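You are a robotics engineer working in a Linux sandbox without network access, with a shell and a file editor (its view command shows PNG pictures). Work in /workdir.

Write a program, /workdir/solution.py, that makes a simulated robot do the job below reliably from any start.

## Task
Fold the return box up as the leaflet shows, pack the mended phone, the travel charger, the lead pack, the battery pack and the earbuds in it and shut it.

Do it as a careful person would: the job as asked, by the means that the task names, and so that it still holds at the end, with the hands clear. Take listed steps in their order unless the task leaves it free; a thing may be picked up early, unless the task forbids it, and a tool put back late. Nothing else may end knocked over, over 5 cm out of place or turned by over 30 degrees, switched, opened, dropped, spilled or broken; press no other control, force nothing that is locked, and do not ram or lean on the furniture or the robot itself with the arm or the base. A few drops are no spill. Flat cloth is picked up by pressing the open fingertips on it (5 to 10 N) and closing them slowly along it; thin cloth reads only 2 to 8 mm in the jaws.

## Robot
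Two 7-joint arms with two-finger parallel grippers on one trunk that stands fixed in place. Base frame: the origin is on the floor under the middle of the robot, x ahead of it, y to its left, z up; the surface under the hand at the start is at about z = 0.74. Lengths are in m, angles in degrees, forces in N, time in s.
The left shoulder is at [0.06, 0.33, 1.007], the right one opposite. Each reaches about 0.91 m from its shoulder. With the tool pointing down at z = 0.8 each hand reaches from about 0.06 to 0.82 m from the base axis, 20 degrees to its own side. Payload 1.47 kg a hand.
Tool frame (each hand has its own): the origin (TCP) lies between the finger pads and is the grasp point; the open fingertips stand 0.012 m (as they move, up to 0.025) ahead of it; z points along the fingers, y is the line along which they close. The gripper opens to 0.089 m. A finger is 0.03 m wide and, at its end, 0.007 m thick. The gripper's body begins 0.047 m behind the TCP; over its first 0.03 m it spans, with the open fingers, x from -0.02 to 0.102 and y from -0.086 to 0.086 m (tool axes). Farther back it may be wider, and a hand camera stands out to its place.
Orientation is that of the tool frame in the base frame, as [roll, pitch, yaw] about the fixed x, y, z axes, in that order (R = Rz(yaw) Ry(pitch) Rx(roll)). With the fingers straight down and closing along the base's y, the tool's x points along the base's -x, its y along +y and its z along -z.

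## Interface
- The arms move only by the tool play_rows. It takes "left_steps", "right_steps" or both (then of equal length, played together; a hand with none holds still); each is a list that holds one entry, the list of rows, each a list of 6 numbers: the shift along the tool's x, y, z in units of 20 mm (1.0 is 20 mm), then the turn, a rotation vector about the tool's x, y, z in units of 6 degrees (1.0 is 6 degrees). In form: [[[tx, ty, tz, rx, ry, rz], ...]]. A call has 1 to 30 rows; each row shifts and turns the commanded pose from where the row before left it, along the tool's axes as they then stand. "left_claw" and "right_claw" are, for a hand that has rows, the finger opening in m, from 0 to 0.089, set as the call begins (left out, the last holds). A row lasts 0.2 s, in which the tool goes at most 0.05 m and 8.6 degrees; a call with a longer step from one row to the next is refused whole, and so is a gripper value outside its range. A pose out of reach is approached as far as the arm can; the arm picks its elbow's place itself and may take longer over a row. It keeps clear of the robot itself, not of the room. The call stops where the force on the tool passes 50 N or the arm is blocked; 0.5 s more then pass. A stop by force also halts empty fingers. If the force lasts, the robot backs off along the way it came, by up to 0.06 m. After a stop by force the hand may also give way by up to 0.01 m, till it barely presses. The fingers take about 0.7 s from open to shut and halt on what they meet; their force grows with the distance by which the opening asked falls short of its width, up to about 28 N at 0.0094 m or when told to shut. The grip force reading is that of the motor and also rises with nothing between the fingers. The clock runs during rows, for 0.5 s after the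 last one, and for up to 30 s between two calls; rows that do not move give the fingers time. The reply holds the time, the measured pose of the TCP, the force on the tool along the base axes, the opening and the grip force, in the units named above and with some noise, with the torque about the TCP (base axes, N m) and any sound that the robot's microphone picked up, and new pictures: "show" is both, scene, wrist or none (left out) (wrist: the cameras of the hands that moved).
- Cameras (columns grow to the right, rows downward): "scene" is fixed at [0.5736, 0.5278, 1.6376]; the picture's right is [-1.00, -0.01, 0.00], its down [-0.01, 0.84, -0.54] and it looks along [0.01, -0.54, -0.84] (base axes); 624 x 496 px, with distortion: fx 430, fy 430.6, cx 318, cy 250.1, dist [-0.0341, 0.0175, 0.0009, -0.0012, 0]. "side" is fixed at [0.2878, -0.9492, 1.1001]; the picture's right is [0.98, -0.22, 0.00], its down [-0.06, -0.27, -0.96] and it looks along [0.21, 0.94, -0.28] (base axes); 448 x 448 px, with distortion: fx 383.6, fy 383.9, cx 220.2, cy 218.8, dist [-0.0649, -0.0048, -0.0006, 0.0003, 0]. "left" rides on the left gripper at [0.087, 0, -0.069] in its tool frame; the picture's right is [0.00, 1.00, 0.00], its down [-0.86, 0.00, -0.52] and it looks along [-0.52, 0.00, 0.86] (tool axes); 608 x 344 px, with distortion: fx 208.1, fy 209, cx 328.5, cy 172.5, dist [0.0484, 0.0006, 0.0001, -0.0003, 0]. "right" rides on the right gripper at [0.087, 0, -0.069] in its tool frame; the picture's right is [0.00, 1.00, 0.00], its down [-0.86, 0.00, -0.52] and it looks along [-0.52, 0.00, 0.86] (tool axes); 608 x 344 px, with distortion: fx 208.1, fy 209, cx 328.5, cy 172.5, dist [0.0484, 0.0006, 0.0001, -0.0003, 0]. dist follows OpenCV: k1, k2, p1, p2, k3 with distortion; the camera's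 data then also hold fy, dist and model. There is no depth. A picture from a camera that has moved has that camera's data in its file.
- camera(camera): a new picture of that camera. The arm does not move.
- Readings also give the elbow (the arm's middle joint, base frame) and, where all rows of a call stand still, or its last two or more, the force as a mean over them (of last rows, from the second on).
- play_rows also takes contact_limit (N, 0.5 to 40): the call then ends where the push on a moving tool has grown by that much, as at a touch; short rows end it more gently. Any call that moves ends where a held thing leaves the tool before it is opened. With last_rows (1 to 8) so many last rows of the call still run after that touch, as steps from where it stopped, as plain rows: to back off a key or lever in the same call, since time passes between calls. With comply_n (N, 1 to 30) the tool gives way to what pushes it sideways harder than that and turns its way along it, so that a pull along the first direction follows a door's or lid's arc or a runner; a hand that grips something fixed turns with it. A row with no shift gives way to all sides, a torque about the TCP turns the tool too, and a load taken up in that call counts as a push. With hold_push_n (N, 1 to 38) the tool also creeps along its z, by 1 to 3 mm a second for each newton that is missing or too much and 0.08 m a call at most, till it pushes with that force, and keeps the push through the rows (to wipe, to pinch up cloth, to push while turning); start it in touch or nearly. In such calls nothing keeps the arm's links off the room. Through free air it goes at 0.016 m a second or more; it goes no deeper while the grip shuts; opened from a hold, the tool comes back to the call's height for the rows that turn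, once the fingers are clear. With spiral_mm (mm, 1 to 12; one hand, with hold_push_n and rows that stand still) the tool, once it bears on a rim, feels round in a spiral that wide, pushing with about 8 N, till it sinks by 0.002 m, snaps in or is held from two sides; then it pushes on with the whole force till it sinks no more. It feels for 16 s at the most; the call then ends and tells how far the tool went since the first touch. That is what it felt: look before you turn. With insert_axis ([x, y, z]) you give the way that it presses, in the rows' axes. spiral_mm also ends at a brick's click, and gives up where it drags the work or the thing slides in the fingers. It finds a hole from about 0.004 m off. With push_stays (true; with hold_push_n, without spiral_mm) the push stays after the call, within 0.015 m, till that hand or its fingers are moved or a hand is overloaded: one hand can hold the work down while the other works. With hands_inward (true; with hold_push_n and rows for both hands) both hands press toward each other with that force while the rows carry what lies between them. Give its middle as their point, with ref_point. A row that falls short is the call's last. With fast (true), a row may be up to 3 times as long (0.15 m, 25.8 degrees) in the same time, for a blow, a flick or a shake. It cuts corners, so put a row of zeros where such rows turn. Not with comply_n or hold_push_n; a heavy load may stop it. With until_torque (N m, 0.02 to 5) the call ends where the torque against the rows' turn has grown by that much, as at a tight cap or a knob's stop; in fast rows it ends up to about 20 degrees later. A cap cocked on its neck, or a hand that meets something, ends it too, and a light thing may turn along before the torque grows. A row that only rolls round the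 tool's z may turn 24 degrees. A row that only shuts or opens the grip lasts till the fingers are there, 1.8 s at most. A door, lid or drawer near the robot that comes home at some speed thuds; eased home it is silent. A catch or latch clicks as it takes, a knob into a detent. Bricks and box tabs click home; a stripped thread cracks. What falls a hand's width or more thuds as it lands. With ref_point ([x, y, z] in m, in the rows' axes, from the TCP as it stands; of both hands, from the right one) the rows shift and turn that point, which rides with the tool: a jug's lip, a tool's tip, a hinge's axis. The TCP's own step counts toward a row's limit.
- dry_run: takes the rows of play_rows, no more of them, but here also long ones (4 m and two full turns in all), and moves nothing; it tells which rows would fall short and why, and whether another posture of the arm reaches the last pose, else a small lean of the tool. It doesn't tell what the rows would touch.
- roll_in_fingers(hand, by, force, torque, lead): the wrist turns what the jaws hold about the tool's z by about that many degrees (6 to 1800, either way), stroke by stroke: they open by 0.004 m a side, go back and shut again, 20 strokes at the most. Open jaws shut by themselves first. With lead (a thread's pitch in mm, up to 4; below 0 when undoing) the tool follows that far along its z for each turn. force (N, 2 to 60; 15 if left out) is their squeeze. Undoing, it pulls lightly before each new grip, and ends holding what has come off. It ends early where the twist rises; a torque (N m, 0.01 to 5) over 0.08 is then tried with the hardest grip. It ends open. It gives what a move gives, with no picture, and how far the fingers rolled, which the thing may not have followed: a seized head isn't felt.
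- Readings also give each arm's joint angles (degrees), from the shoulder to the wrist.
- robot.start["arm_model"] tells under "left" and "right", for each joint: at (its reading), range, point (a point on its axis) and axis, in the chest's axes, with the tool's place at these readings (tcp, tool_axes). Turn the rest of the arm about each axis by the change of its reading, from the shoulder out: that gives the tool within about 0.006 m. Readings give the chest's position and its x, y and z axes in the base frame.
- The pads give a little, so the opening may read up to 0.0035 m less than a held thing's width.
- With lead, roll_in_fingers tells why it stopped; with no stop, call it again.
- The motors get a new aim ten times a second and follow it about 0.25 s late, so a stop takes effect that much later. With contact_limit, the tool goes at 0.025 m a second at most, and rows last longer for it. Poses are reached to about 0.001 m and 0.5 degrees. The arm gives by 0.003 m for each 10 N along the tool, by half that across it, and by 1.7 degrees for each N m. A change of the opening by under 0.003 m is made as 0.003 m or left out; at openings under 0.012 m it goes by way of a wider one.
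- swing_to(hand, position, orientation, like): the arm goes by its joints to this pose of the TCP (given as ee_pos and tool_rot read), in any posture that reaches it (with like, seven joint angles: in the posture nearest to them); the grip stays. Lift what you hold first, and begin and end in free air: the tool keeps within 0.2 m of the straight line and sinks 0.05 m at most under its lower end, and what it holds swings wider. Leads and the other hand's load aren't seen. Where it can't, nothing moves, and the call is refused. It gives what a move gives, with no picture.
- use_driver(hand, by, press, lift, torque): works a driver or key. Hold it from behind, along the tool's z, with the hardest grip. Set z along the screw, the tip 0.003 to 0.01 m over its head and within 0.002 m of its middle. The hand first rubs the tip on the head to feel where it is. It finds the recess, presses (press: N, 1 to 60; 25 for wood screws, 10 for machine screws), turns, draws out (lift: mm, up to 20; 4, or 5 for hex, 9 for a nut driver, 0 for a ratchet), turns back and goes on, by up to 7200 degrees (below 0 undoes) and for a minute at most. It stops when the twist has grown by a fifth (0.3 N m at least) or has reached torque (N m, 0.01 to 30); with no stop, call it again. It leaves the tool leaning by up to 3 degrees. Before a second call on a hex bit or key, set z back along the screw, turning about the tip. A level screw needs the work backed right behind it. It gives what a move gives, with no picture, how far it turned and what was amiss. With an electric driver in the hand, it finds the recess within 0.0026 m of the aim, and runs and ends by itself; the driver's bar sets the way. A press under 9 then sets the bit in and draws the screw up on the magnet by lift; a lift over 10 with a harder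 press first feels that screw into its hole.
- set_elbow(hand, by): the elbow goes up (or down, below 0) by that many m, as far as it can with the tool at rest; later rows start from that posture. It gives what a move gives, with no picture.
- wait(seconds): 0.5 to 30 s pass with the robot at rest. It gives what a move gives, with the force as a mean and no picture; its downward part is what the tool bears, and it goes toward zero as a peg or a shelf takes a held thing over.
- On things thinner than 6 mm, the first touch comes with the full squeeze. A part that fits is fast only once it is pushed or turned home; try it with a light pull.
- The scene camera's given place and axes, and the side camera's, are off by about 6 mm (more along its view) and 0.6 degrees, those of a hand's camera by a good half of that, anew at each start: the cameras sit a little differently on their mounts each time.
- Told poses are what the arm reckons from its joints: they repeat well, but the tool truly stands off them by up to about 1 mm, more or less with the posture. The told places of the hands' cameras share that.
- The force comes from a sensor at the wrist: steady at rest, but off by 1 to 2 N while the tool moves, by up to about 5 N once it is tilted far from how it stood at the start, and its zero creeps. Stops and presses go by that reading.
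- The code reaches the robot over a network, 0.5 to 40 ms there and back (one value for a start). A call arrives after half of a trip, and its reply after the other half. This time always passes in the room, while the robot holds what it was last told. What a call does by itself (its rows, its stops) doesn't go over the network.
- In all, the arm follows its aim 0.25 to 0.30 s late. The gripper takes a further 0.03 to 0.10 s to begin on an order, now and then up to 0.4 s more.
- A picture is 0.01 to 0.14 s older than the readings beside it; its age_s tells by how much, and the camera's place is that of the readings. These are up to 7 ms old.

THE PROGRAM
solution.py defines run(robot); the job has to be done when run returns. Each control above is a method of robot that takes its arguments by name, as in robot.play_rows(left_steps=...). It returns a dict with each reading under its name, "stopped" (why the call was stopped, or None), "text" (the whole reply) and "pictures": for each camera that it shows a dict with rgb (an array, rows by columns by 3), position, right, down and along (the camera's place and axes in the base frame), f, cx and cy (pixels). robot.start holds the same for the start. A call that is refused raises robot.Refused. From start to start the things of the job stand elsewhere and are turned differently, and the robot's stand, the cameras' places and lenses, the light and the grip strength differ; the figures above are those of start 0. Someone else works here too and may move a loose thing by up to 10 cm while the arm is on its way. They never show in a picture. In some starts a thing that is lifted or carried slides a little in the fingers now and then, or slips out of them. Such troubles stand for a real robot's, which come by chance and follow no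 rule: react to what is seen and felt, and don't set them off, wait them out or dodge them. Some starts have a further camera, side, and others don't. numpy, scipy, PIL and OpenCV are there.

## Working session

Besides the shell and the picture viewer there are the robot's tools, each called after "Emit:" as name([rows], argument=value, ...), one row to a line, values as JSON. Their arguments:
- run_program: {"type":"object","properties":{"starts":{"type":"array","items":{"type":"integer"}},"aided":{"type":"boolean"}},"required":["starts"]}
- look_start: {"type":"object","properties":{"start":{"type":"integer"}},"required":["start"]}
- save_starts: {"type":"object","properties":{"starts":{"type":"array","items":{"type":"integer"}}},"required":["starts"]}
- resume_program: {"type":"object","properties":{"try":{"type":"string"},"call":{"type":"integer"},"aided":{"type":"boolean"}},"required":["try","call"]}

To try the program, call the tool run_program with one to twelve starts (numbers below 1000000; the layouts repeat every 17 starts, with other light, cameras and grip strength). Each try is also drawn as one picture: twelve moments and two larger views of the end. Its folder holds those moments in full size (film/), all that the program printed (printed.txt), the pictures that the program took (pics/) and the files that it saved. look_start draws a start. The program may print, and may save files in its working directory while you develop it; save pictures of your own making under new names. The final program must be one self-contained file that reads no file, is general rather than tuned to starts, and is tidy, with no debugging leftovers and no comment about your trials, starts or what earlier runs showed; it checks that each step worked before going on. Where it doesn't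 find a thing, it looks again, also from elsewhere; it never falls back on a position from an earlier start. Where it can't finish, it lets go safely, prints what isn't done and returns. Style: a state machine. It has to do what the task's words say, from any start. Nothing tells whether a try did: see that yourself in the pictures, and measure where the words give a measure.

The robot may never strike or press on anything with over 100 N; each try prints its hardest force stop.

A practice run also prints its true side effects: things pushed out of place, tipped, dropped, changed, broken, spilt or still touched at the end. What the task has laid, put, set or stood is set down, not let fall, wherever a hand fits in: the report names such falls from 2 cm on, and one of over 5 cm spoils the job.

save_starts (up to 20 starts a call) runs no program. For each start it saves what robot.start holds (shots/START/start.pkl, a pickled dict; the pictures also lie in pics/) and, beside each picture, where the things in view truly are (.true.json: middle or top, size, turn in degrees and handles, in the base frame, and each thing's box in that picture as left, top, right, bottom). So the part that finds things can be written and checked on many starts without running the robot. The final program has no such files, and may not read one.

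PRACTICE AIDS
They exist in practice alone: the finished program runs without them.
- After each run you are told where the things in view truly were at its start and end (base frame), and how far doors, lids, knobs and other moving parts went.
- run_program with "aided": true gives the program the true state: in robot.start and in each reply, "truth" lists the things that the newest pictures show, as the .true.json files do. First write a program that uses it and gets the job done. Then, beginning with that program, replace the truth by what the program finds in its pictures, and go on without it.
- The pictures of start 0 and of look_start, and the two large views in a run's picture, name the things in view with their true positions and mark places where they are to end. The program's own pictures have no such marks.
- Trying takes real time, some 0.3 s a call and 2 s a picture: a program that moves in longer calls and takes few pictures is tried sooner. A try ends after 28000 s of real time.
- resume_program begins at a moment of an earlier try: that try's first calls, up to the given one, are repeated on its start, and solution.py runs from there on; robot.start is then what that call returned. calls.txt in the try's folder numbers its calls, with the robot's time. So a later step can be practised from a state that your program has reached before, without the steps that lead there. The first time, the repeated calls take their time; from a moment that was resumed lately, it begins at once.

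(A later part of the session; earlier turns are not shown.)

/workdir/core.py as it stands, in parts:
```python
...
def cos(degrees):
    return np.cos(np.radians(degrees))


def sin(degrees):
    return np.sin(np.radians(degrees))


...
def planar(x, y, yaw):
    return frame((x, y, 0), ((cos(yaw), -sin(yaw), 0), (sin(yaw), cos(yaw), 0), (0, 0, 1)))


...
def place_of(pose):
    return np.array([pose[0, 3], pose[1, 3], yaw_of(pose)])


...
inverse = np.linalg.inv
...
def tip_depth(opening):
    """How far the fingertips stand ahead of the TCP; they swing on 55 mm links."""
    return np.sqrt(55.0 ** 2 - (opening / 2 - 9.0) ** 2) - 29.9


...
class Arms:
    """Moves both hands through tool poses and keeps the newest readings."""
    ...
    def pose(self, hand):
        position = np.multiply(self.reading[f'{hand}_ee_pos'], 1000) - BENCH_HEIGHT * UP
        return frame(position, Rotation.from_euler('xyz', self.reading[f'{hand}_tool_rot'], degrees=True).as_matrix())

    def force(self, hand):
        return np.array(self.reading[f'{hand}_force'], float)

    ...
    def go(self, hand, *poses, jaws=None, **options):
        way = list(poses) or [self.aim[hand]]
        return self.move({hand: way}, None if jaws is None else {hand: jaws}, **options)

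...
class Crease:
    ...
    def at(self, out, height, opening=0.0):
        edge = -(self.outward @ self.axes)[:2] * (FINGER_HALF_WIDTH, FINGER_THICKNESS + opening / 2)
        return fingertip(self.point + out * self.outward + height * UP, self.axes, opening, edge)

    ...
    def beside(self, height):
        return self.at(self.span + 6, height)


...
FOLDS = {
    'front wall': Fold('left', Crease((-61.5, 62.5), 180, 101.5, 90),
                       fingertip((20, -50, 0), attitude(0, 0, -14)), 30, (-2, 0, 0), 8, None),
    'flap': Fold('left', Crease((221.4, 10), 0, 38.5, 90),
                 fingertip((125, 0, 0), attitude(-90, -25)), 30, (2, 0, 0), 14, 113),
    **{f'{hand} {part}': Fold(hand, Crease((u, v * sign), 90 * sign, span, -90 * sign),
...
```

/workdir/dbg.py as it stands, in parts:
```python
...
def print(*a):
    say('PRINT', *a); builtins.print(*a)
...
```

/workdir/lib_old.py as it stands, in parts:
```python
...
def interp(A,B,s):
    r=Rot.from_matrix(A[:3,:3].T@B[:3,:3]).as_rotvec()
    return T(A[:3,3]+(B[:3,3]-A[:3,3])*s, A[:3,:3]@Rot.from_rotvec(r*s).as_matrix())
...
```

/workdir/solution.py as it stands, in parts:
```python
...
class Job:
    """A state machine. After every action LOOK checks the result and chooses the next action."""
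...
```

```bash
cd /workdir && cat dbg.py | head -120; cat build.sh
```

```text
# ================================================================ practice recorder (not part of the program)
import inspect, pickle, builtins, traceback
np.set_printoptions(precision=1, suppress=True, linewidth=200)
def say(*a):
    with open('log.txt', 'a') as f: builtins.print(*a, file=f)
def print(*a):
    say('PRINT', *a); builtins.print(*a)
class Recorder:
    def __init__(s, robot):
        s.r = robot; s.Refused = robot.Refused; s.start = robot.start; s.calls = []; s.truth = {}; s.fresh = set(); s.last = {}; s.jobs = {}
        s.keep('start', {}, robot.start)
    def box(s):
        b = s.truth.get('return box')
        if not b: return None
        return planar(b['centre'][0] * 1000, b['centre'][1] * 1000, (b['yaw'] + 180) % 180 - 90)
    def thing(s, n):
        t = s.truth[n]; return frame((t['centre'][0] * 1000, t['centre'][1] * 1000, (t['centre'][2] - t['size'][2] / 2) * 1000 - 740), rotation((0, 0, t['yaw'] + 90 * (n in ('earbuds', 'travel charger')))))
    def keep(s, name, args, o):
        s.last.update(o); tr = o.get('truth')
        if tr:
            if isinstance(tr, dict): tr = tr.get('things', tr)
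            s.fresh = {t['name'] for t in tr}; s.truth.update({t['name']: t for t in tr})
        c = {**s.last, 'pictures': None, **o}
        c['pictures'] = {k: {**p, 'rgb': cv2.imencode('.png', np.asarray(p['rgb']))[1]} for k, p in (o.get('pictures') or {}).items()}
        s.calls.append((name, args, c, dict(s.truth)))
    def state(s):
        ab = lambda k: ''.join(w[0] for w in k.split()[2:]).upper()
        B = s.box()
        if B is None: return ''
        return '| ' + ' '.join(f"{ab(k)}{t['now']:.0f}" for k, t in s.truth.items() if 'now' in t and abs(t['now']) > 0.5 and k in s.fresh) + ' B(%.0f,%.0f,%.0f)' % tuple(place_of(B))
    def __getattr__(s, name):
        def call(**args):
            st = [f for f in inspect.stack(0)[1:] if not isinstance(f.frame.f_locals.get('self'), Arms) and not f.function.startswith('<') and f.function not in ('follow', 'together', 'g', 'view', 'lift', 'views_from')]
            o = getattr(s.r, name)(**args); s.keep(name, args, o)
            if name == 'camera': return o
            job = next((f.frame.f_locals['self'] for f in st if isinstance(f.frame.f_locals.get('self'), Job)), None)
            B = getattr(job, 'box', None)
            if B is None: B = np.eye(4)
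            msg = f"#{BASE + len(s.calls) - 1} {o['clock']:.0f}s {st[0].function}:{st[0].lineno}"
            for h in HANDS:
                if name == 'play_rows' and h + '_steps' not in args: continue
                P = frame(np.array(s.last[h + '_ee_pos']) * 1000 - (0, 0, 740), Rotation.from_euler('xyz', s.last[h + '_tool_rot'], degrees=True).as_matrix())
                w = s.last[h + '_width'] * 1000; p = carry(inverse(B) @ P, (0, 0, tip_depth(w))); F = B[:3, :3].T @ s.last[h + '_force']
                msg += f" {h[0].upper()}({p[0]:.0f},{p[1]:.0f},{p[2]:.1f}) F({F[0]:.0f},{F[1]:.0f},{F[2]:.0f})" + (f" w{w:.1f}" if w > 1 else '')
            extra = [l[:140] for l in o['text'].split('\n') if l and not l.startswith(('clock', 'left_', 'right_', 'chest', 'left joints allow', 'right joints allow', 'picture'))]
            if name != 'camera': say(msg, *extra, s.state())
            return o
        return call
    def dump(s):
        open('base.txt', 'w').write(str(BASE))
        pickle.dump(s.calls, open('calls.pkl', 'wb')); pickle.dump(s.jobs, open('jobs.pkl', 'wb'))
def true_folds():
    return {(k[11:].replace('lid ', '') if k != 'return box lid' else 'lid'): t['now'] for k, t in REC.truth.items() if 'now' in t}
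ASSIST = False
BASE = 0
def wrap(name, after):
    f = getattr(Job, name)
    def g(self, *a, **k):
        r = f(self, *a, **k)
        if REC.truth: after(self, r, *a)
        return r
    setattr(Job, name, g)
def _box(tag):
    def after(self, r, *a):
        e = place_of(inverse(REC.box()) @ self.box); tf = true_folds()
        bad = {k: (round(self.folds.get(k, 0)), round(v)) for k, v in tf.items() if abs(self.folds.get(k, 0) - v) > 8}
        say(f'  {tag} {self.step.name} err', e, {k: v for k, v in bad.items() if 'ear' not in k or abs(v[0] - v[1]) > 20}, '' if r is not False else 'FAILED')
        if ASSIST:
            if length(e[:2]) > 3 or abs(e[2]) > 1.5: say('  ASSIST box', tag, self.step.name, e); self.box = REC.box()
            if tag == 'locate':
                for k, (nom, least) in self.step.folds.items():
                    if (self.folds.get(k, 0) >= least) != (tf[k] >= least): say('  ASSIST fold', k, self.folds.get(k, 0), tf[k]); self.folds[k] = tf[k]
    return after
wrap('track', _box('track')); wrap('locate', _box('locate'))
def _things(self, r, *a):
    say('  things', {n[:4]: '%.0f,%.0f' % mismatch(p, REC.thing(n)) for n, p in self.things.items() if n in REC.truth})
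wrap('notice', _things)
wrap('convey', lambda self, r, name, p: say('  placed', name, place_of(inverse(REC.box()) @ REC.thing(name)), '%.1f %.0f' % mismatch(REC.box() @ berth_of(name), REC.thing(name)), 'tilt', REC.truth[name]['tilt']))
wrap('plan', lambda self, r, name, src, *g: say('  plan', name, f'{r.cost:.0f}', r.hand, r.grip.width, r.grip.opening, place_of(src), angles_of(src @ r.grip.pose, r.hand).round(), place_of(r.goal), angles_of(r.goal @ r.grip.pose, r.hand).round()))
_find_stray = find_stray
STRAYS = []
def find_stray(views, name, spots, others):
    P = _find_stray(views, name, spots, others); t = REC.truth.get(name)
    STRAYS.append((len(REC.calls) - 1, len(views), name, spots, others))
    pickle.dump(STRAYS, open('strays.pkl', 'wb'))
    if t:
        c = np.array(t['centre']) * 1000 - (0, 0, 740)
        say('  stray', name, len(views), 'at', carry(inverse(REC.box()), c).round(), 'tilt', t['tilt'], 'NONE' if P is None else f"e{(carry(P, HULLS[name]).mean(0) - c).round()} dyaw {(yaw_of(P) - t['yaw'] + 90) % 180 - 90:.0f} tilt {tilt_of(P):.0f}")
    return P
_choose = Job.choose
def choose(self):
    st = _choose(self)
    say('STATE', st.name, self.steps and self.step.name, 'call', BASE + len(REC.calls) - 1, f"{REC.last['clock']:.0f}s", place_of(self.box), '->' if st in (State.SLIDE, State.PARK) else '', place_of(self.place) if st in (State.SLIDE, State.PARK) else '', [np.round(REC.last[h + '_joint angles']).astype(int).tolist() for h in HANDS])
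    REC.jobs[BASE + len(REC.calls) - 1] = (st.name, pickle.dumps({k: (v.__dict__ if k == 'bench' else [t.name for t in v] if k == 'steps' else v) for k, v in self.__dict__.items() if k not in ('robot', 'arms', 'views')}))
    return st
Job.choose = choose
_run = run
def run(robot):
    global REC
    REC = Recorder(robot)
    try: _run(REC)
    except Exception: say(traceback.format_exc())
    finally: REC.dump()
#!/bin/bash
# usage: build.sh [extra files]; writes solution.py
cd /workdir; cat src/[a-z]_*.py "$@" > solution.py; cat src/[a-z]_*.py > core.py; python3 -m py_compile solution.py
```

```bash
cd /workdir && cp solution.py final_080.py && cp -r src src_bak_080 && cat > /tmp/short.py <<'E'

_c2 = Job.choose
def choose2(self):
    if REC.last['clock'] > 45: raise KeyError('enough')
    return _c2(self)
Job.choose = choose2
E
./build.sh dbg.py /tmp/short.py; sed -n 1385,1445p final_080.py; sed -n 372,400p final_080.py
```

```text
    def step(self):
        return self.steps[0]

    def run(self):
        actions = {
            State.SURVEY: self.survey,
            State.LOOK: self.look,
            State.CHOOSE: self.choose,
            State.INSPECT: self.inspect,
            State.RETRIEVE: self.retrieve,
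            State.PARK: self.park,
            State.SLIDE: self.slide,
            State.SIDE: self.fold_side,
            State.FRONT_WALL: self.fold_front_wall,
            State.FOLD: self.fold_panel,
            State.RAISE_LID: self.raise_lid,
            State.PACK: self.pack,
            State.SHUT: self.shut,
            State.FREE_FLAP: self.free_flap,
            State.RECOVER: self.recover,
        }
        state = State.SURVEY
        while state is not State.DONE:
            try:
                state = actions[state]()
            except (Trouble, self.robot.Refused, ValueError, cv2.error) as trouble:
                print(f'{state.name} ({self.step.name}): {trouble}')
                self.tries['troubles'] += 1
                state = State.RECOVER if self.tries['troubles'] <= self.TROUBLES_ALLOWED else State.DONE
        self.finish()

    def recover(self):
        """Lets go and lifts the hands, one after the other."""
        for hand in sorted(HANDS, key=lambda hand: abs(self.arms.force(hand)[2])):
            self.arms.aim[hand] = self.arms.pose(hand)
            opening = self.arms.opening(hand)
            if opening > 1:
                self.arms.go(hand, jaws=opening + 8, pause=3)
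            self.arms.go(hand, self.arms.above(hand, 170), step=25, free=True)
        return State.LOOK if self.bench else State.SURVEY

    def finish(self):
        try:
            if self.steps:
                print('Not done:', ', '.join(step.name for step in self.steps))
                self.recover()
            self.arms.move({hand: [REST[hand]] for hand in HANDS}, free=True)
        except (Trouble, self.robot.Refused) as trouble:
            print(f'The hands did not reach their rest: {trouble}')

    # ------------------------------------------------------------ moving about the box

    def follow(self, hand, *poses, **options):
        return self.arms.go(hand, *(self.box @ pose for pose in poses), **options)

    def together(self, ways, jaws=None, **options):
        return self.arms.move({hand: [self.box @ pose for pose in way] for hand, way in ways.items()}, jaws, **options)

    def felt(self, hand):
        return self.arms.force(hand) @ self.box[:3, :3]

    def paths(self, ways, step):
        """Cuts the hands' ways into equally many rows that keep within the robot's limits."""
        legs = max(map(len, ways.values()))
        paths = {hand: [self.aim[hand]] for hand in ways}
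        for leg in range(legs):
            ends = {}
            for hand, way in ways.items():
                ends[hand] = [np.r_[pose[:3, 3], angles_of(pose, hand)]
                              for pose in (paths[hand][-1], way[min(leg, len(way) - 1)])]
            rows = max(max(length(b[:3] - a[:3]) / step, length(b[3:] - a[3:]) / self.ROW_TURN)
                       for a, b in ends.values())
            rows = max(1, int(np.ceil(rows - 1e-6)))
            while True:
                pieces = {hand: [frame(x[:3], attitude(*x[3:])) for x in np.linspace(a, b, rows + 1)]
                          for hand, (a, b) in ends.items()}
                if all(6 * length(self.row(a, b)[3:]) < 8.55
                       for piece in pieces.values() for a, b in zip(piece, piece[1:])):
                    break
                rows += 1
            for hand, piece in pieces.items():
                paths[hand] += piece[1:]
        return paths

    @staticmethod
    def row(start, end):
        step = inverse(start) @ end
        turn = np.degrees(Rotation.from_matrix(step[:3, :3]).as_rotvec())
        return [float(x) for x in np.r_[step[:3, 3] / 20, turn / 6]]
```

Emit:
run_program(starts=[216,204], aided=true)

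```text
start 216: the program ran to its end; ended at 94 s after 51 calls; force stops 0; side effects: none; picture: runs/081_start216/film.png
truly, at the start (base frame, m): return box middle [0.5, -0.079, 0.741], turned -66.0 degrees; mended phone middle [0.346, 0.232, 0.748], turned -146.0 degrees; return box inside top [0.501, -0.078, 0.743], turned -66.0 degrees; travel charger middle [0.477, 0.174, 0.751], turned -47.0 degrees; lead pack middle [0.396, -0.298, 0.75], turned -71.0 degrees; battery pack middle [0.503, -0.305, 0.748], turned -90.0 degrees; earbuds middle [0.517, -0.407, 0.751], turned 116.0 degrees; return box left side middle [0.444, 0.044, 0.741], turned to 0.0 degrees (shut 90.0, open 0.0); return box left front ear middle [0.365, 0.008, 0.741], turned to -0.0 degrees (shut 90.0, open 0.0); return box left back ear middle [0.522, 0.079, 0.741], turned to 0.0 degrees (shut 90.0, open 0.0); return box right front ear middle [0.476, -0.238, 0.741], turned to -0.0 degrees (shut 90.0, open 0.0); return box inner wall middle [0.374, -0.136, 0.741], turned to -0.0 degrees (shut 90.0, open 0.0); return box wall top middle [0.398, -0.125, 0.741], turned to -0.0 degrees (shut 90.0, open 0.0); return box front wall middle [0.422, -0.114, 0.741], turned to -0.0 degrees (shut 90.0, open 0.0); return box right side middle [0.556, -0.202, 0.741], turned to 0.0 degrees (shut 90.0, open 0.0); return box left lid wing middle [0.602, 0.103, 0.741], turned to 0.0 degrees (shut 90.0, open 0.0)
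truly, at the end (base frame, m): return box middle [0.5, -0.081, 0.741], turned -65.0 degrees; mended phone middle [0.346, 0.232, 0.748], turned -146.0 degrees; return box inside top [0.502, -0.08, 0.743], turned -65.0 degrees; travel charger middle [0.477, 0.174, 0.751], turned -47.0 degrees; lead pack middle [0.396, -0.298, 0.75], turned -71.0 degrees; battery pack middle [0.503, -0.305, 0.748], turned -90.0 degrees; earbuds middle [0.517, -0.407, 0.751], turned 116.0 degrees; return box left back ear middle [0.52, 0.024, 0.768], turned to 83.6 degrees (shut 90.0, open 0.0); return box left side middle [0.453, 0.023, 0.765], turned to 83.8 degrees (shut 90.0, open 0.0); return box left front ear middle [0.411, -0.028, 0.768], turned to 87.5 degrees (shut 90.0, open 0.0); return box right back ear middle [0.634, -0.169, 0.742], turned to 0.1 degrees (shut 90.0, open 0.0); return box right side middle [0.557, -0.204, 0.742], turned to 0.1 degrees (shut 90.0, open 0.0); return box right lid wing middle [0.705, -0.124, 0.742], turned to 0.0 degrees (shut 90.0, open 0.0); return box left lid wing middle [0.602, 0.102, 0.742], turned to 0.0 degrees (shut 90.0, open 0.0); return box back wall middle [0.578, -0.046, 0.742], turned to 0.1 degrees (shut 90.0, open 0.0); return box right front ear middle [0.477, -0.24, 0.742], turned to 0.0 degrees (shut 90.0, open 0.0)
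truly, parts that move: return box left side turns from 90 (shut) to 0 (open) degrees: 0 at the start, 0 to 150.8 on the way, 83.8 at the end; return box left front ear turns from 90 (shut) to 0 (open) degrees: -0 at the start, -45.3 to 152.3 on the way, 87.5 at the end; return box left back ear turns from 90 (shut) to 0 (open) degrees: 0 at the start, -45.3 to 145.1 on the way, 83.6 at the end; return box right front ear turns from 90 (shut) to 0 (open) degrees: -0 at the start, -0 to -0 on the way, 0 at the end; return box inner wall turns from 90 (shut) to 0 (open) degrees: -0 at the start, -0 to -0 on the way, -0 at the end; return box wall top turns from 90 (shut) to 0 (open) degrees: -0 at the start, -0 to -0 on the way, 0 at the end; return box front wall turns from 90 (shut) to 0 (open) degrees: -0 at the start, -0 to 0.2 on the way, 0.2 at the end; return box right side turns from 90 (shut) to 0 (open) degrees: 0 at the start, 0 to 0.1 on the way, 0.1 at the end

start 204: the program ran to its end; ended at 90 s after 48 calls; force stops 0; side effects: none; picture: runs/081_start204/film.png
truly, at the start (base frame, m): return box middle [0.567, 0.0, 0.741], turned -59.0 degrees; mended phone middle [0.384, 0.333, 0.748], turned 27.0 degrees; return box inside top [0.569, 0.001, 0.743], turned -59.0 degrees; travel charger middle [0.543, 0.266, 0.751], turned -50.0 degrees; lead pack middle [0.384, -0.193, 0.75], turned -8.0 degrees; battery pack middle [0.475, -0.32, 0.748], turned 21.0 degrees; earbuds middle [0.554, -0.256, 0.751], turned -55.0 degrees; return box right front ear middle [0.563, -0.16, 0.741], turned to -0.0 degrees (shut 90.0, open 0.0); return box inner wall middle [0.449, -0.072, 0.741], turned to -0.0 degrees (shut 90.0, open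 0.0); return box wall top middle [0.472, -0.058, 0.741], turned to -0.0 degrees (shut 90.0, open 0.0); return box front wall middle [0.495, -0.044, 0.741], turned to -0.0 degrees (shut 90.0, open 0.0); return box right side middle [0.638, -0.115, 0.741], turned to 0.0 degrees (shut 90.0, open 0.0); return box left side middle [0.497, 0.116, 0.741], turned to 0.0 degrees (shut 90.0, open 0.0); return box left front ear middle [0.423, 0.07, 0.741], turned to -0.0 degrees (shut 90.0, open 0.0); return box left back ear middle [0.57, 0.16, 0.741], turned to 0.0 degrees (shut 90.0, open 0.0); return box leaflet middle [0.737, -0.355, 0.873], turned -90.0 degrees
truly, at the end (base frame, m): return box middle [0.567, -0.001, 0.742], turned -59.0 degrees; mended phone middle [0.384, 0.333, 0.748], turned 27.0 degrees; return box inside top [0.569, 0.0, 0.743], turned -59.0 degrees; travel charger middle [0.543, 0.266, 0.751], turned -50.0 degrees; lead pack middle [0.384, -0.193, 0.75], turned -8.0 degrees; battery pack middle [0.475, -0.32, 0.748], turned 21.0 degrees; earbuds middle [0.554, -0.256, 0.751], turned -55.0 degrees; return box left back ear middle [0.573, 0.105, 0.768], turned to 85.5 degrees (shut 90.0, open 0.0); return box left side middle [0.507, 0.096, 0.765], turned to 83.3 degrees (shut 90.0, open 0.0); return box left front ear middle [0.473, 0.041, 0.768], turned to 89.2 degrees (shut 90.0, open 0.0); return box right back ear middle [0.71, -0.072, 0.742], turned to 0.1 degrees (shut 90.0, open 0.0); return box right side middle [0.638, -0.117, 0.742], turned to 0.1 degrees (shut 90.0, open 0.0); return box right lid wing middle [0.775, -0.02, 0.742], turned to 0.0 degrees (shut 90.0, open 0.0); return box left lid wing middle [0.646, 0.192, 0.742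], turned to -0.0 degrees (shut 90.0, open 0.0); return box back wall middle [0.64, 0.043, 0.742], turned to 0.1 degrees (shut 90.0, open 0.0); return box right front ear middle [0.563, -0.162, 0.742], turned to 0.0 degrees (shut 90.0, open 0.0)
truly, parts that move: return box right front ear turns from 90 (shut) to 0 (open) degrees: -0 at the start, -0 to -0 on the way, 0 at the end; return box inner wall turns from 90 (shut) to 0 (open) degrees: -0 at the start, -0 to -0 on the way, -0 at the end; return box wall top turns from 90 (shut) to 0 (open) degrees: -0 at the start, -0 to -0 on the way, 0 at the end; return box front wall turns from 90 (shut) to 0 (open) degrees: -0 at the start, -0 to 0.1 on the way, 0.1 at the end; return box right side turns from 90 (shut) to 0 (open) degrees: 0 at the start, 0 to 0.1 on the way, 0.1 at the end; return box left side turns from 90 (shut) to 0 (open) degrees: 0 at the start, 0 to 151.1 on the way, 83.3 at the end; return box left front ear turns from 90 (shut) to 0 (open) degrees: -0 at the start, -46.5 to 155.1 on the way, 89.2 at the end; return box left back ear turns from 90 (shut) to 0 (open) degrees: 0 at the start, -46.5 to 148.9 on the way, 85.5 at the end
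```

```bash
cd /workdir && sed -n 1,40p runs/081_start216/log.txt | grep -E "engage|bench_level|bend|hold" | cut -c1-150 | head -16; cat > solution.py <<'E'
def run(robot):
    s = robot.start
    print({k: s.get(k) for k in ('clock', 'left_ee_pos', 'left_tool_rot', 'left_force', 'left_wrist_torque', 'stopped')})
E
```

```text
#22 30s hold:1619 L(-16,179,30.0) F(0,0,0) R(21,-61,3.6) F(-0,-0,2) |  B(500,-79,24)
#23 32s hold:1621 R(23,-62,2.8) F(-3,-2,28) |  B(501,-78,24)
#26 34s engage:1638 L(-16,179,3.5) F(-0,0,1) |  B(501,-78,24)
#27 35s engage:1640 L(-16,179,3.0) F(-0,0,0) |  B(501,-78,24)
#28 37s bench_level:1627 L(-16,179,0.0) F(-0,0,0) |  B(501,-78,24)
#29 38s bench_level:1627 L(-16,179,-0.3) F(0,0,2) |  B(501,-78,24)
#30 40s engage:1647 L(-16,174,-0.2) F(-1,16,8) |  B(501,-78,24)
#31 41s engage:1654 L(-16,174,-0.2) F(-1,13,5) |  B(501,-79,24)
#32 42s engage:1654 L(-16,174,-0.2) F(1,10,1) |  B(501,-79,24)
#33 43s engage:1654 L(-16,174,-0.2) F(-0,12,2) |  B(501,-79,24)
#34 45s bend:1665 L(-16,167,25.2) F(-1,13,4) | LS32 B(502,-79,24)
#35 46s bend:1667 L(-15,179,2.3) F(-0,0,0) | LS11 B(502,-79,24)
#36 49s bend:1669 L(-16,132,36.4) F(-0,3,-0) | LS80 B(504,-82,25)
#37 51s bend:1676 L(-15,93,22.2) F(-3,12,12) | LS146 LFE-24 LBE-24 B(504,-82,25)
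#38 61s bend:1678 L(-15,91,19.9) F(-1,7,6) R(22,-66,2.9) F(-1,-5,28) | LS151 LFE-45 LBE-45 B(504,-82,25)
#39 63s bend:1679 L(-16,146,75.4) F(0,0,-0) | LS89 LFE-23 LBE-23 B(504,-82,25)
```

Emit:
resume_program(try="080_start216", call=36)

```text
start 216: the program ran to its end; ended at 47 s after 0 calls; force stops 1, the hardest at 50 N; side effects: px box is still touched; picture: runs/082_start216/film.png
truly, at the start (base frame, m): return box middle [0.5, -0.079, 0.741], turned -66.0 degrees; mended phone middle [0.346, 0.232, 0.748], turned -146.0 degrees; return box inside top [0.501, -0.078, 0.743], turned -66.0 degrees; travel charger middle [0.477, 0.174, 0.751], turned -47.0 degrees; lead pack middle [0.396, -0.298, 0.75], turned -71.0 degrees; battery pack middle [0.503, -0.305, 0.748], turned -90.0 degrees; earbuds middle [0.517, -0.407, 0.751], turned 116.0 degrees; return box left side middle [0.444, 0.044, 0.741], turned to 0.0 degrees (shut 90.0, open 0.0); return box left front ear middle [0.365, 0.008, 0.741], turned to -0.0 degrees (shut 90.0, open 0.0); return box left back ear middle [0.522, 0.079, 0.741], turned to 0.0 degrees (shut 90.0, open 0.0); return box right front ear middle [0.476, -0.238, 0.741], turned to -0.0 degrees (shut 90.0, open 0.0); return box inner wall middle [0.374, -0.136, 0.741], turned to -0.0 degrees (shut 90.0, open 0.0); return box wall top middle [0.398, -0.125, 0.741], turned to -0.0 degrees (shut 90.0, open 0.0); return box front wall middle [0.422, -0.114, 0.741], turned to -0.0 degrees (shut 90.0, open 0.0); return box right side middle [0.556, -0.202, 0.741], turned to 0.0 degrees (shut 90.0, open 0.0); return box left lid wing middle [0.602, 0.103, 0.741], turned to 0.0 degrees (shut 90.0, open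 0.0)
truly, at the end (base frame, m): return box middle [0.502, -0.079, 0.741], turned -65.0 degrees; mended phone middle [0.346, 0.232, 0.748], turned -146.0 degrees; return box inside top [0.504, -0.078, 0.743], turned -65.0 degrees; travel charger middle [0.477, 0.174, 0.751], turned -47.0 degrees; lead pack middle [0.396, -0.298, 0.75], turned -71.0 degrees; battery pack middle [0.503, -0.305, 0.748], turned -90.0 degrees; earbuds middle [0.517, -0.407, 0.751], turned 116.0 degrees; return box right side middle [0.559, -0.202, 0.742], turned to 0.1 degrees (shut 90.0, open 0.0); return box right back ear middle [0.636, -0.166, 0.742], turned to 0.1 degrees (shut 90.0, open 0.0); return box back wall middle [0.58, -0.043, 0.741], turned to 0.0 degrees (shut 90.0, open 0.0); return box front wall middle [0.425, -0.114, 0.742], turned to 0.0 degrees (shut 90.0, open 0.0); return box right front ear middle [0.479, -0.238, 0.742], turned to 0.0 degrees (shut 90.0, open 0.0); return box wall top middle [0.4, -0.125, 0.742], turned to -0.0 degrees (shut 90.0, open 0.0); return box right lid wing middle [0.707, -0.122, 0.742], turned to 0.0 degrees (shut 90.0, open 0.0); return box lid middle [0.653, -0.01, 0.742], turned to -0.0 degrees (shut 90.0, open 0.0); return box inner wall middle [0.376, -0.136, 0.742], turned to -0.0 degrees (shut 90.0, open 0.0)
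truly, parts that move: return box left side turns from 90 (shut) to 0 (open) degrees: 0 at the start, 0 to 32.8 on the way, 8.9 at the end; return box left front ear turns from 90 (shut) to 0 (open) degrees: -0 at the start, -0 to -0 on the way, -0 at the end; return box left back ear turns from 90 (shut) to 0 (open) degrees: 0 at the start, 0 to 0.1 on the way, 0.1 at the end; return box right front ear turns from 90 (shut) to 0 (open) degrees: -0 at the start, -0 to -0 on the way, 0 at the end; return box inner wall turns from 90 (shut) to 0 (open) degrees: -0 at the start, -0 to -0 on the way, -0 at the end; return box wall top turns from 90 (shut) to 0 (open) degrees: -0 at the start, -0 to -0 on the way, -0 at the end; return box front wall turns from 90 (shut) to 0 (open) degrees: -0 at the start, -0 to -0 on the way, 0 at the end; return box right side turns from 90 (shut) to 0 (open) degrees: 0 at the start, 0 to 0.1 on the way, 0.1 at the end
{'clock': 46.6, 'left_ee_pos': [0.4174, 0.0727, 0.9338], 'left_tool_rot': [-179.8, 0.3, -65.2], 'left_force': [-0.3, 0.1, -0.4], 'left_wrist_torque': [-0.01, -0.04, -0.01], 'stopped': None}
```

Emit:
resume_program(try="080_start216", call=35)

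```text
start 216: the program ran to its end; ended at 45 s after 0 calls; force stops 1, the hardest at 50 N; side effects: px box is still touched; picture: runs/083_start216/film.png
truly, at the start (base frame, m): return box middle [0.5, -0.079, 0.741], turned -66.0 degrees; mended phone middle [0.346, 0.232, 0.748], turned -146.0 degrees; return box inside top [0.501, -0.078, 0.743], turned -66.0 degrees; travel charger middle [0.477, 0.174, 0.751], turned -47.0 degrees; lead pack middle [0.396, -0.298, 0.75], turned -71.0 degrees; battery pack middle [0.503, -0.305, 0.748], turned -90.0 degrees; earbuds middle [0.517, -0.407, 0.751], turned 116.0 degrees; return box left side middle [0.444, 0.044, 0.741], turned to 0.0 degrees (shut 90.0, open 0.0); return box left front ear middle [0.365, 0.008, 0.741], turned to -0.0 degrees (shut 90.0, open 0.0); return box left back ear middle [0.522, 0.079, 0.741], turned to 0.0 degrees (shut 90.0, open 0.0); return box right front ear middle [0.476, -0.238, 0.741], turned to -0.0 degrees (shut 90.0, open 0.0); return box inner wall middle [0.374, -0.136, 0.741], turned to -0.0 degrees (shut 90.0, open 0.0); return box wall top middle [0.398, -0.125, 0.741], turned to -0.0 degrees (shut 90.0, open 0.0); return box front wall middle [0.422, -0.114, 0.741], turned to -0.0 degrees (shut 90.0, open 0.0); return box right side middle [0.556, -0.202, 0.741], turned to 0.0 degrees (shut 90.0, open 0.0); return box left lid wing middle [0.602, 0.103, 0.741], turned to 0.0 degrees (shut 90.0, open 0.0)
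truly, at the end (base frame, m): return box middle [0.502, -0.079, 0.741], turned -65.0 degrees; mended phone middle [0.346, 0.232, 0.748], turned -146.0 degrees; return box inside top [0.504, -0.078, 0.743], turned -65.0 degrees; travel charger middle [0.477, 0.174, 0.751], turned -47.0 degrees; lead pack middle [0.396, -0.298, 0.75], turned -71.0 degrees; battery pack middle [0.503, -0.305, 0.748], turned -90.0 degrees; earbuds middle [0.517, -0.407, 0.751], turned 116.0 degrees; return box left side middle [0.446, 0.044, 0.745], turned to 8.9 degrees (shut 90.0, open 0.0); return box right side middle [0.558, -0.202, 0.742], turned to 0.1 degrees (shut 90.0, open 0.0); return box left front ear middle [0.367, 0.007, 0.745], turned to -0.0 degrees (shut 90.0, open 0.0); return box right back ear middle [0.635, -0.167, 0.742], turned to 0.1 degrees (shut 90.0, open 0.0); return box back wall middle [0.58, -0.044, 0.742], turned to 0.0 degrees (shut 90.0, open 0.0); return box left back ear middle [0.523, 0.079, 0.745], turned to 0.1 degrees (shut 90.0, open 0.0); return box front wall middle [0.424, -0.114, 0.742], turned to 0.0 degrees (shut 90.0, open 0.0); return box right front ear middle [0.478, -0.238, 0.742], turned to 0.0 degrees (shut 90.0, open 0.0); return box wall top middle [0.4, -0.126, 0.742], turned to -0.0 degrees (shut 90.0, open 0.0)
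truly, parts that move: return box left side turns from 90 (shut) to 0 (open) degrees: 0 at the start, 0 to 32.8 on the way, 8.9 at the end; return box left front ear turns from 90 (shut) to 0 (open) degrees: -0 at the start, -0 to -0 on the way, -0 at the end; return box left back ear turns from 90 (shut) to 0 (open) degrees: 0 at the start, 0 to 0.1 on the way, 0.1 at the end; return box right front ear turns from 90 (shut) to 0 (open) degrees: -0 at the start, -0 to -0 on the way, 0 at the end; return box inner wall turns from 90 (shut) to 0 (open) degrees: -0 at the start, -0 to -0 on the way, -0 at the end; return box wall top turns from 90 (shut) to 0 (open) degrees: -0 at the start, -0 to -0 on the way, -0 at the end; return box front wall turns from 90 (shut) to 0 (open) degrees: -0 at the start, -0 to -0 on the way, 0 at the end; return box right side turns from 90 (shut) to 0 (open) degrees: 0 at the start, 0 to 0.1 on the way, 0.1 at the end
{'clock': 44.6, 'left_ee_pos': [0.417, 0.0727, 0.7641], 'left_tool_rot': [-179.8, 0.4, -65.3], 'left_force': [-0.3, 0.8, 1.2], 'left_wrist_torque': [0.0, 0.0, -0.01], 'stopped': 'stopped in row 3 (left hand): the force on the tool passed its limit at 50 N (the readings are from after the stop); the commanded pose is now the measured one'}
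```

Emit:
resume_program(try="080_start216", call=34)

```text
start 216: the program ran to its end; ended at 44 s after 0 calls; force stops 0; side effects: px box is still touched; picture: runs/084_start216/film.png
truly, at the start (base frame, m): return box middle [0.5, -0.079, 0.741], turned -66.0 degrees; mended phone middle [0.346, 0.232, 0.748], turned -146.0 degrees; return box inside top [0.501, -0.078, 0.743], turned -66.0 degrees; travel charger middle [0.477, 0.174, 0.751], turned -47.0 degrees; lead pack middle [0.396, -0.298, 0.75], turned -71.0 degrees; battery pack middle [0.503, -0.305, 0.748], turned -90.0 degrees; earbuds middle [0.517, -0.407, 0.751], turned 116.0 degrees; return box left side middle [0.444, 0.044, 0.741], turned to 0.0 degrees (shut 90.0, open 0.0); return box left front ear middle [0.365, 0.008, 0.741], turned to -0.0 degrees (shut 90.0, open 0.0); return box left back ear middle [0.522, 0.079, 0.741], turned to 0.0 degrees (shut 90.0, open 0.0); return box right front ear middle [0.476, -0.238, 0.741], turned to -0.0 degrees (shut 90.0, open 0.0); return box inner wall middle [0.374, -0.136, 0.741], turned to -0.0 degrees (shut 90.0, open 0.0); return box wall top middle [0.398, -0.125, 0.741], turned to -0.0 degrees (shut 90.0, open 0.0); return box front wall middle [0.422, -0.114, 0.741], turned to -0.0 degrees (shut 90.0, open 0.0); return box right side middle [0.556, -0.202, 0.741], turned to 0.0 degrees (shut 90.0, open 0.0); return box left lid wing middle [0.602, 0.103, 0.741], turned to 0.0 degrees (shut 90.0, open 0.0)
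truly, at the end (base frame, m): return box middle [0.502, -0.079, 0.741], turned -66.0 degrees; mended phone middle [0.346, 0.232, 0.748], turned -146.0 degrees; return box inside top [0.504, -0.078, 0.743], turned -66.0 degrees; travel charger middle [0.477, 0.174, 0.751], turned -47.0 degrees; lead pack middle [0.396, -0.298, 0.75], turned -71.0 degrees; battery pack middle [0.503, -0.305, 0.748], turned -90.0 degrees; earbuds middle [0.517, -0.407, 0.751], turned 116.0 degrees; return box left side middle [0.446, 0.044, 0.746], turned to 11.0 degrees (shut 90.0, open 0.0); return box right side middle [0.558, -0.202, 0.741], turned to 0.1 degrees (shut 90.0, open 0.0); return box left front ear middle [0.367, 0.008, 0.746], turned to -0.0 degrees (shut 90.0, open 0.0); return box right back ear middle [0.635, -0.166, 0.742], turned to 0.1 degrees (shut 90.0, open 0.0); return box back wall middle [0.58, -0.043, 0.741], turned to 0.1 degrees (shut 90.0, open 0.0); return box left back ear middle [0.523, 0.079, 0.746], turned to 0.1 degrees (shut 90.0, open 0.0); return box right front ear middle [0.478, -0.238, 0.742], turned to 0.0 degrees (shut 90.0, open 0.0); return box front wall middle [0.424, -0.114, 0.742], turned to 0.0 degrees (shut 90.0, open 0.0); return box wall top middle [0.4, -0.125, 0.742], turned to -0.0 degrees (shut 90.0, open 0.0)
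truly, parts that move: return box left side turns from 90 (shut) to 0 (open) degrees: 0 at the start, 0 to 32.8 on the way, 11 at the end; return box left front ear turns from 90 (shut) to 0 (open) degrees: -0 at the start, -0 to -0 on the way, -0 at the end; return box left back ear turns from 90 (shut) to 0 (open) degrees: 0 at the start, 0 to 0.1 on the way, 0.1 at the end; return box right front ear turns from 90 (shut) to 0 (open) degrees: -0 at the start, -0 to -0 on the way, 0 at the end; return box inner wall turns from 90 (shut) to 0 (open) degrees: -0 at the start, -0 to -0 on the way, -0 at the end; return box wall top turns from 90 (shut) to 0 (open) degrees: -0 at the start, -0 to -0 on the way, -0 at the end; return box front wall turns from 90 (shut) to 0 (open) degrees: -0 at the start, -0 to -0 on the way, 0 at the end; return box right side turns from 90 (shut) to 0 (open) degrees: 0 at the start, 0 to 0.1 on the way, 0.1 at the end
{'clock': 43.6, 'left_ee_pos': [0.4148, 0.0781, 0.7659], 'left_tool_rot': [-179.8, 0.0, -65.2], 'left_force': [-0.5, 0.1, 0.3], 'left_wrist_torque': [-0.01, -0.07, 0.0], 'stopped': None}
```

```bash
cd /workdir && sed -n 158,170p final_080.py && cat > mk_under.sh <<'S'
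#!/bin/bash
# usage: mk_under.sh FLOOR
cat > /tmp/under.py <<E

def run(robot):
    arms = Arms(robot); c = FOLDS['left side'].crease
    P = arms.pose('left'); B = P @ inverse(c.beside(2)); B = planar(*place_of(B))
    arms.aim['left'] = B @ c.beside(2)
    def under(angle):
        return c.at(c.span * cos(angle) - np.interp(angle, (45, 90), (5, 0)), max($1, c.span * sin(angle) - np.interp(angle, (30, 82), (16, 10))))
    tip = lambda: round(arms.pose('left')[2, 3] - tip_depth(0), 2)
    print('tip before', tip())
    try: arms.go('left', *(B @ under(a) for a in (15, 22, 30, 38, 48, 58, 70, 82)), pause=2)
    except Trouble as t: print(str(t)[:70])
    print('tip after', tip(), arms.force('left'))
E
./build.sh /tmp/under.py
S
chmod +x mk_under.sh; ./mk_under.sh 1.5
```

```text
def finger_blocks(opening):
    """Corner points, in the tool frame, of each finger's pad and of its knuckle."""
    tip, inner = tip_depth(opening), opening / 2
    blocks = []
    for sign in (-1, 1):
        blocks.append(corners((-15, 15), (sign * inner, sign * (inner + 11)), (tip, tip - 36)))
        blocks.append(np.r_[corners((-16, 16), (sign * inner, sign * (inner + 13)), (tip - 33,)),
                            corners((-19, 19), (sign * inner / 4, sign * (inner + 35)), (tip - 54, -47))])
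    return blocks
```

Emit:
resume_program(try="080_start216", call=34)

```text
start 216: the program ran to its end; ended at 45 s after 1 calls; force stops 1, the hardest at 50 N; side effects: px box is still touched; picture: runs/085_start216/film.png
truly, at the start (base frame, m): return box middle [0.5, -0.079, 0.741], turned -66.0 degrees; mended phone middle [0.346, 0.232, 0.748], turned -146.0 degrees; return box inside top [0.501, -0.078, 0.743], turned -66.0 degrees; travel charger middle [0.477, 0.174, 0.751], turned -47.0 degrees; lead pack middle [0.396, -0.298, 0.75], turned -71.0 degrees; battery pack middle [0.503, -0.305, 0.748], turned -90.0 degrees; earbuds middle [0.517, -0.407, 0.751], turned 116.0 degrees; return box left side middle [0.444, 0.044, 0.741], turned to 0.0 degrees (shut 90.0, open 0.0); return box left front ear middle [0.365, 0.008, 0.741], turned to -0.0 degrees (shut 90.0, open 0.0); return box left back ear middle [0.522, 0.079, 0.741], turned to 0.0 degrees (shut 90.0, open 0.0); return box right front ear middle [0.476, -0.238, 0.741], turned to -0.0 degrees (shut 90.0, open 0.0); return box inner wall middle [0.374, -0.136, 0.741], turned to -0.0 degrees (shut 90.0, open 0.0); return box wall top middle [0.398, -0.125, 0.741], turned to -0.0 degrees (shut 90.0, open 0.0); return box front wall middle [0.422, -0.114, 0.741], turned to -0.0 degrees (shut 90.0, open 0.0); return box right side middle [0.556, -0.202, 0.741], turned to 0.0 degrees (shut 90.0, open 0.0); return box left lid wing middle [0.602, 0.103, 0.741], turned to 0.0 degrees (shut 90.0, open 0.0)
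truly, at the end (base frame, m): return box middle [0.502, -0.079, 0.741], turned -65.0 degrees; mended phone middle [0.346, 0.232, 0.748], turned -146.0 degrees; return box inside top [0.504, -0.078, 0.743], turned -65.0 degrees; travel charger middle [0.477, 0.174, 0.751], turned -47.0 degrees; lead pack middle [0.396, -0.298, 0.75], turned -71.0 degrees; battery pack middle [0.503, -0.305, 0.748], turned -90.0 degrees; earbuds middle [0.517, -0.407, 0.751], turned 116.0 degrees; return box left side middle [0.446, 0.044, 0.745], turned to 8.9 degrees (shut 90.0, open 0.0); return box right side middle [0.558, -0.202, 0.742], turned to 0.1 degrees (shut 90.0, open 0.0); return box left front ear middle [0.367, 0.007, 0.745], turned to -0.0 degrees (shut 90.0, open 0.0); return box right back ear middle [0.635, -0.167, 0.742], turned to 0.1 degrees (shut 90.0, open 0.0); return box back wall middle [0.58, -0.044, 0.742], turned to 0.0 degrees (shut 90.0, open 0.0); return box left back ear middle [0.523, 0.079, 0.745], turned to 0.1 degrees (shut 90.0, open 0.0); return box front wall middle [0.424, -0.114, 0.742], turned to 0.0 degrees (shut 90.0, open 0.0); return box right front ear middle [0.478, -0.238, 0.742], turned to 0.0 degrees (shut 90.0, open 0.0); return box wall top middle [0.4, -0.126, 0.742], turned to -0.0 degrees (shut 90.0, open 0.0)
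truly, parts that move: return box left side turns from 90 (shut) to 0 (open) degrees: 0 at the start, 0 to 11 on the way, 8.9 at the end; return box left front ear turns from 90 (shut) to 0 (open) degrees: -0 at the start, -0 to -0 on the way, -0 at the end; return box left back ear turns from 90 (shut) to 0 (open) degrees: 0 at the start, 0 to 0.1 on the way, 0.1 at the end; return box right front ear turns from 90 (shut) to 0 (open) degrees: -0 at the start, -0 to -0 on the way, 0 at the end; return box inner wall turns from 90 (shut) to 0 (open) degrees: -0 at the start, -0 to -0 on the way, -0 at the end; return box wall top turns from 90 (shut) to 0 (open) degrees: -0 at the start, -0 to -0 on the way, -0 at the end; return box front wall turns from 90 (shut) to 0 (open) degrees: -0 at the start, -0 to -0 on the way, 0 at the end; return box right side turns from 90 (shut) to 0 (open) degrees: 0 at the start, 0 to 0.1 on the way, 0.1 at the end
tip before 1.54
the arm was held up: stopped in row 3 (left hand): the force on the to
tip after -0.16 [-0.3  0.8  1.2]
```

```bash
cd /workdir && ./mk_under.sh 3.0; grep -rn -i "ramp\|lip\|taper" --include=*.py --include=*.md --include=*.txt . 2>/dev/null | grep -v "^./runs\|clip\|Slip\|slip\|flip" | cut -c1-160 | head; ls *.png /tmp/*.png 2>/dev/null | head -60 | tr '\n' ' '
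```

```text
./src_bak_077/b_arms.py:121:    def is_cramped(self, hand):
./src_bak_077/c_vision.py:38:    return cv2.getStructuringElement(cv2.MORPH_ELLIPSE, (2 * radius + 1,) * 2)
./src_bak_077/g_plans.py:16:        cramped = excess(10 + spare, bench.room(points).min(1)) + excess(bench.STAND_FRONT + spare, tools[:, 0, 3])
./src_bak_077/g_plans.py:19:        worst = np.maximum(worst, strain(tools, hand, spare) + cramped + on_edge)
./src_bak_077/h_job.py:148:            if self.arms.is_cramped(hand):
./src_bak_055/b_arms.py:116:    def is_cramped(self, hand):
./src_bak_055/c_vision.py:38:    return cv2.getStructuringElement(cv2.MORPH_ELLIPSE, (2 * radius + 1,) * 2)
./src_bak_055/g_plans.py:16:        cramped = excess(10 + spare, bench.room(points).min(1)) + excess(bench.STAND_FRONT + spare, tools[:, 0, 3])
./src_bak_055/g_plans.py:19:        worst = np.maximum(worst, strain(tools, hand, spare) + cramped + on_edge)
./src_bak_055/h_job.py:136:            if self.arms.is_cramped(hand):
/tmp/ends.png 
```

Emit:
resume_program(try="080_start216", call=34)

```text
start 216: the program ran to its end; ended at 45 s after 1 calls; force stops 1, the hardest at 50 N; side effects: px box is still touched; picture: runs/086_start216/film.png
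truly, at the start (base frame, m): return box middle [0.5, -0.079, 0.741], turned -66.0 degrees; mended phone middle [0.346, 0.232, 0.748], turned -146.0 degrees; return box inside top [0.501, -0.078, 0.743], turned -66.0 degrees; travel charger middle [0.477, 0.174, 0.751], turned -47.0 degrees; lead pack middle [0.396, -0.298, 0.75], turned -71.0 degrees; battery pack middle [0.503, -0.305, 0.748], turned -90.0 degrees; earbuds middle [0.517, -0.407, 0.751], turned 116.0 degrees; return box left side middle [0.444, 0.044, 0.741], turned to 0.0 degrees (shut 90.0, open 0.0); return box left front ear middle [0.365, 0.008, 0.741], turned to -0.0 degrees (shut 90.0, open 0.0); return box left back ear middle [0.522, 0.079, 0.741], turned to 0.0 degrees (shut 90.0, open 0.0); return box right front ear middle [0.476, -0.238, 0.741], turned to -0.0 degrees (shut 90.0, open 0.0); return box inner wall middle [0.374, -0.136, 0.741], turned to -0.0 degrees (shut 90.0, open 0.0); return box wall top middle [0.398, -0.125, 0.741], turned to -0.0 degrees (shut 90.0, open 0.0); return box front wall middle [0.422, -0.114, 0.741], turned to -0.0 degrees (shut 90.0, open 0.0); return box right side middle [0.556, -0.202, 0.741], turned to 0.0 degrees (shut 90.0, open 0.0); return box left lid wing middle [0.602, 0.103, 0.741], turned to 0.0 degrees (shut 90.0, open 0.0)
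truly, at the end (base frame, m): return box middle [0.504, -0.082, 0.741], turned -65.0 degrees; mended phone middle [0.346, 0.232, 0.748], turned -146.0 degrees; return box inside top [0.506, -0.081, 0.743], turned -65.0 degrees; travel charger middle [0.477, 0.174, 0.751], turned -47.0 degrees; lead pack middle [0.396, -0.298, 0.75], turned -71.0 degrees; battery pack middle [0.503, -0.305, 0.748], turned -90.0 degrees; earbuds middle [0.517, -0.407, 0.751], turned 116.0 degrees; return box left side middle [0.448, 0.041, 0.747], turned to 12.6 degrees (shut 90.0, open 0.0); return box right side middle [0.56, -0.205, 0.742], turned to 0.2 degrees (shut 90.0, open 0.0); return box left front ear middle [0.369, 0.004, 0.747], turned to -0.0 degrees (shut 90.0, open 0.0); return box right back ear middle [0.637, -0.169, 0.742], turned to 0.2 degrees (shut 90.0, open 0.0); return box back wall middle [0.582, -0.046, 0.742], turned to 0.0 degrees (shut 90.0, open 0.0); return box left back ear middle [0.525, 0.076, 0.747], turned to 0.1 degrees (shut 90.0, open 0.0); return box front wall middle [0.427, -0.117, 0.742], turned to 0.0 degrees (shut 90.0, open 0.0); return box right front ear middle [0.481, -0.241, 0.742], turned to 0.0 degrees (shut 90.0, open 0.0); return box wall top middle [0.402, -0.128, 0.742], turned to -0.0 degrees (shut 90.0, open 0.0)
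truly, parts that move: return box left side turns from 90 (shut) to 0 (open) degrees: 0 at the start, 0 to 12.6 on the way, 12.6 at the end; return box left front ear turns from 90 (shut) to 0 (open) degrees: -0 at the start, -0 to -0 on the way, -0 at the end; return box left back ear turns from 90 (shut) to 0 (open) degrees: 0 at the start, 0 to 0.1 on the way, 0.1 at the end; return box right front ear turns from 90 (shut) to 0 (open) degrees: -0 at the start, -0 to -0 on the way, 0 at the end; return box inner wall turns from 90 (shut) to 0 (open) degrees: -0 at the start, -0 to -0 on the way, -0 at the end; return box wall top turns from 90 (shut) to 0 (open) degrees: -0 at the start, -0 to -0 on the way, -0 at the end; return box front wall turns from 90 (shut) to 0 (open) degrees: -0 at the start, -0 to -0 on the way, 0 at the end; return box right side turns from 90 (shut) to 0 (open) degrees: 0 at the start, 0 to 0.2 on the way, 0.2 at the end
tip before 1.54
the arm was held up: stopped in row 5 (right hand): the force on the t
tip after 1.84 [-0.4  0.1 -0.7]
```

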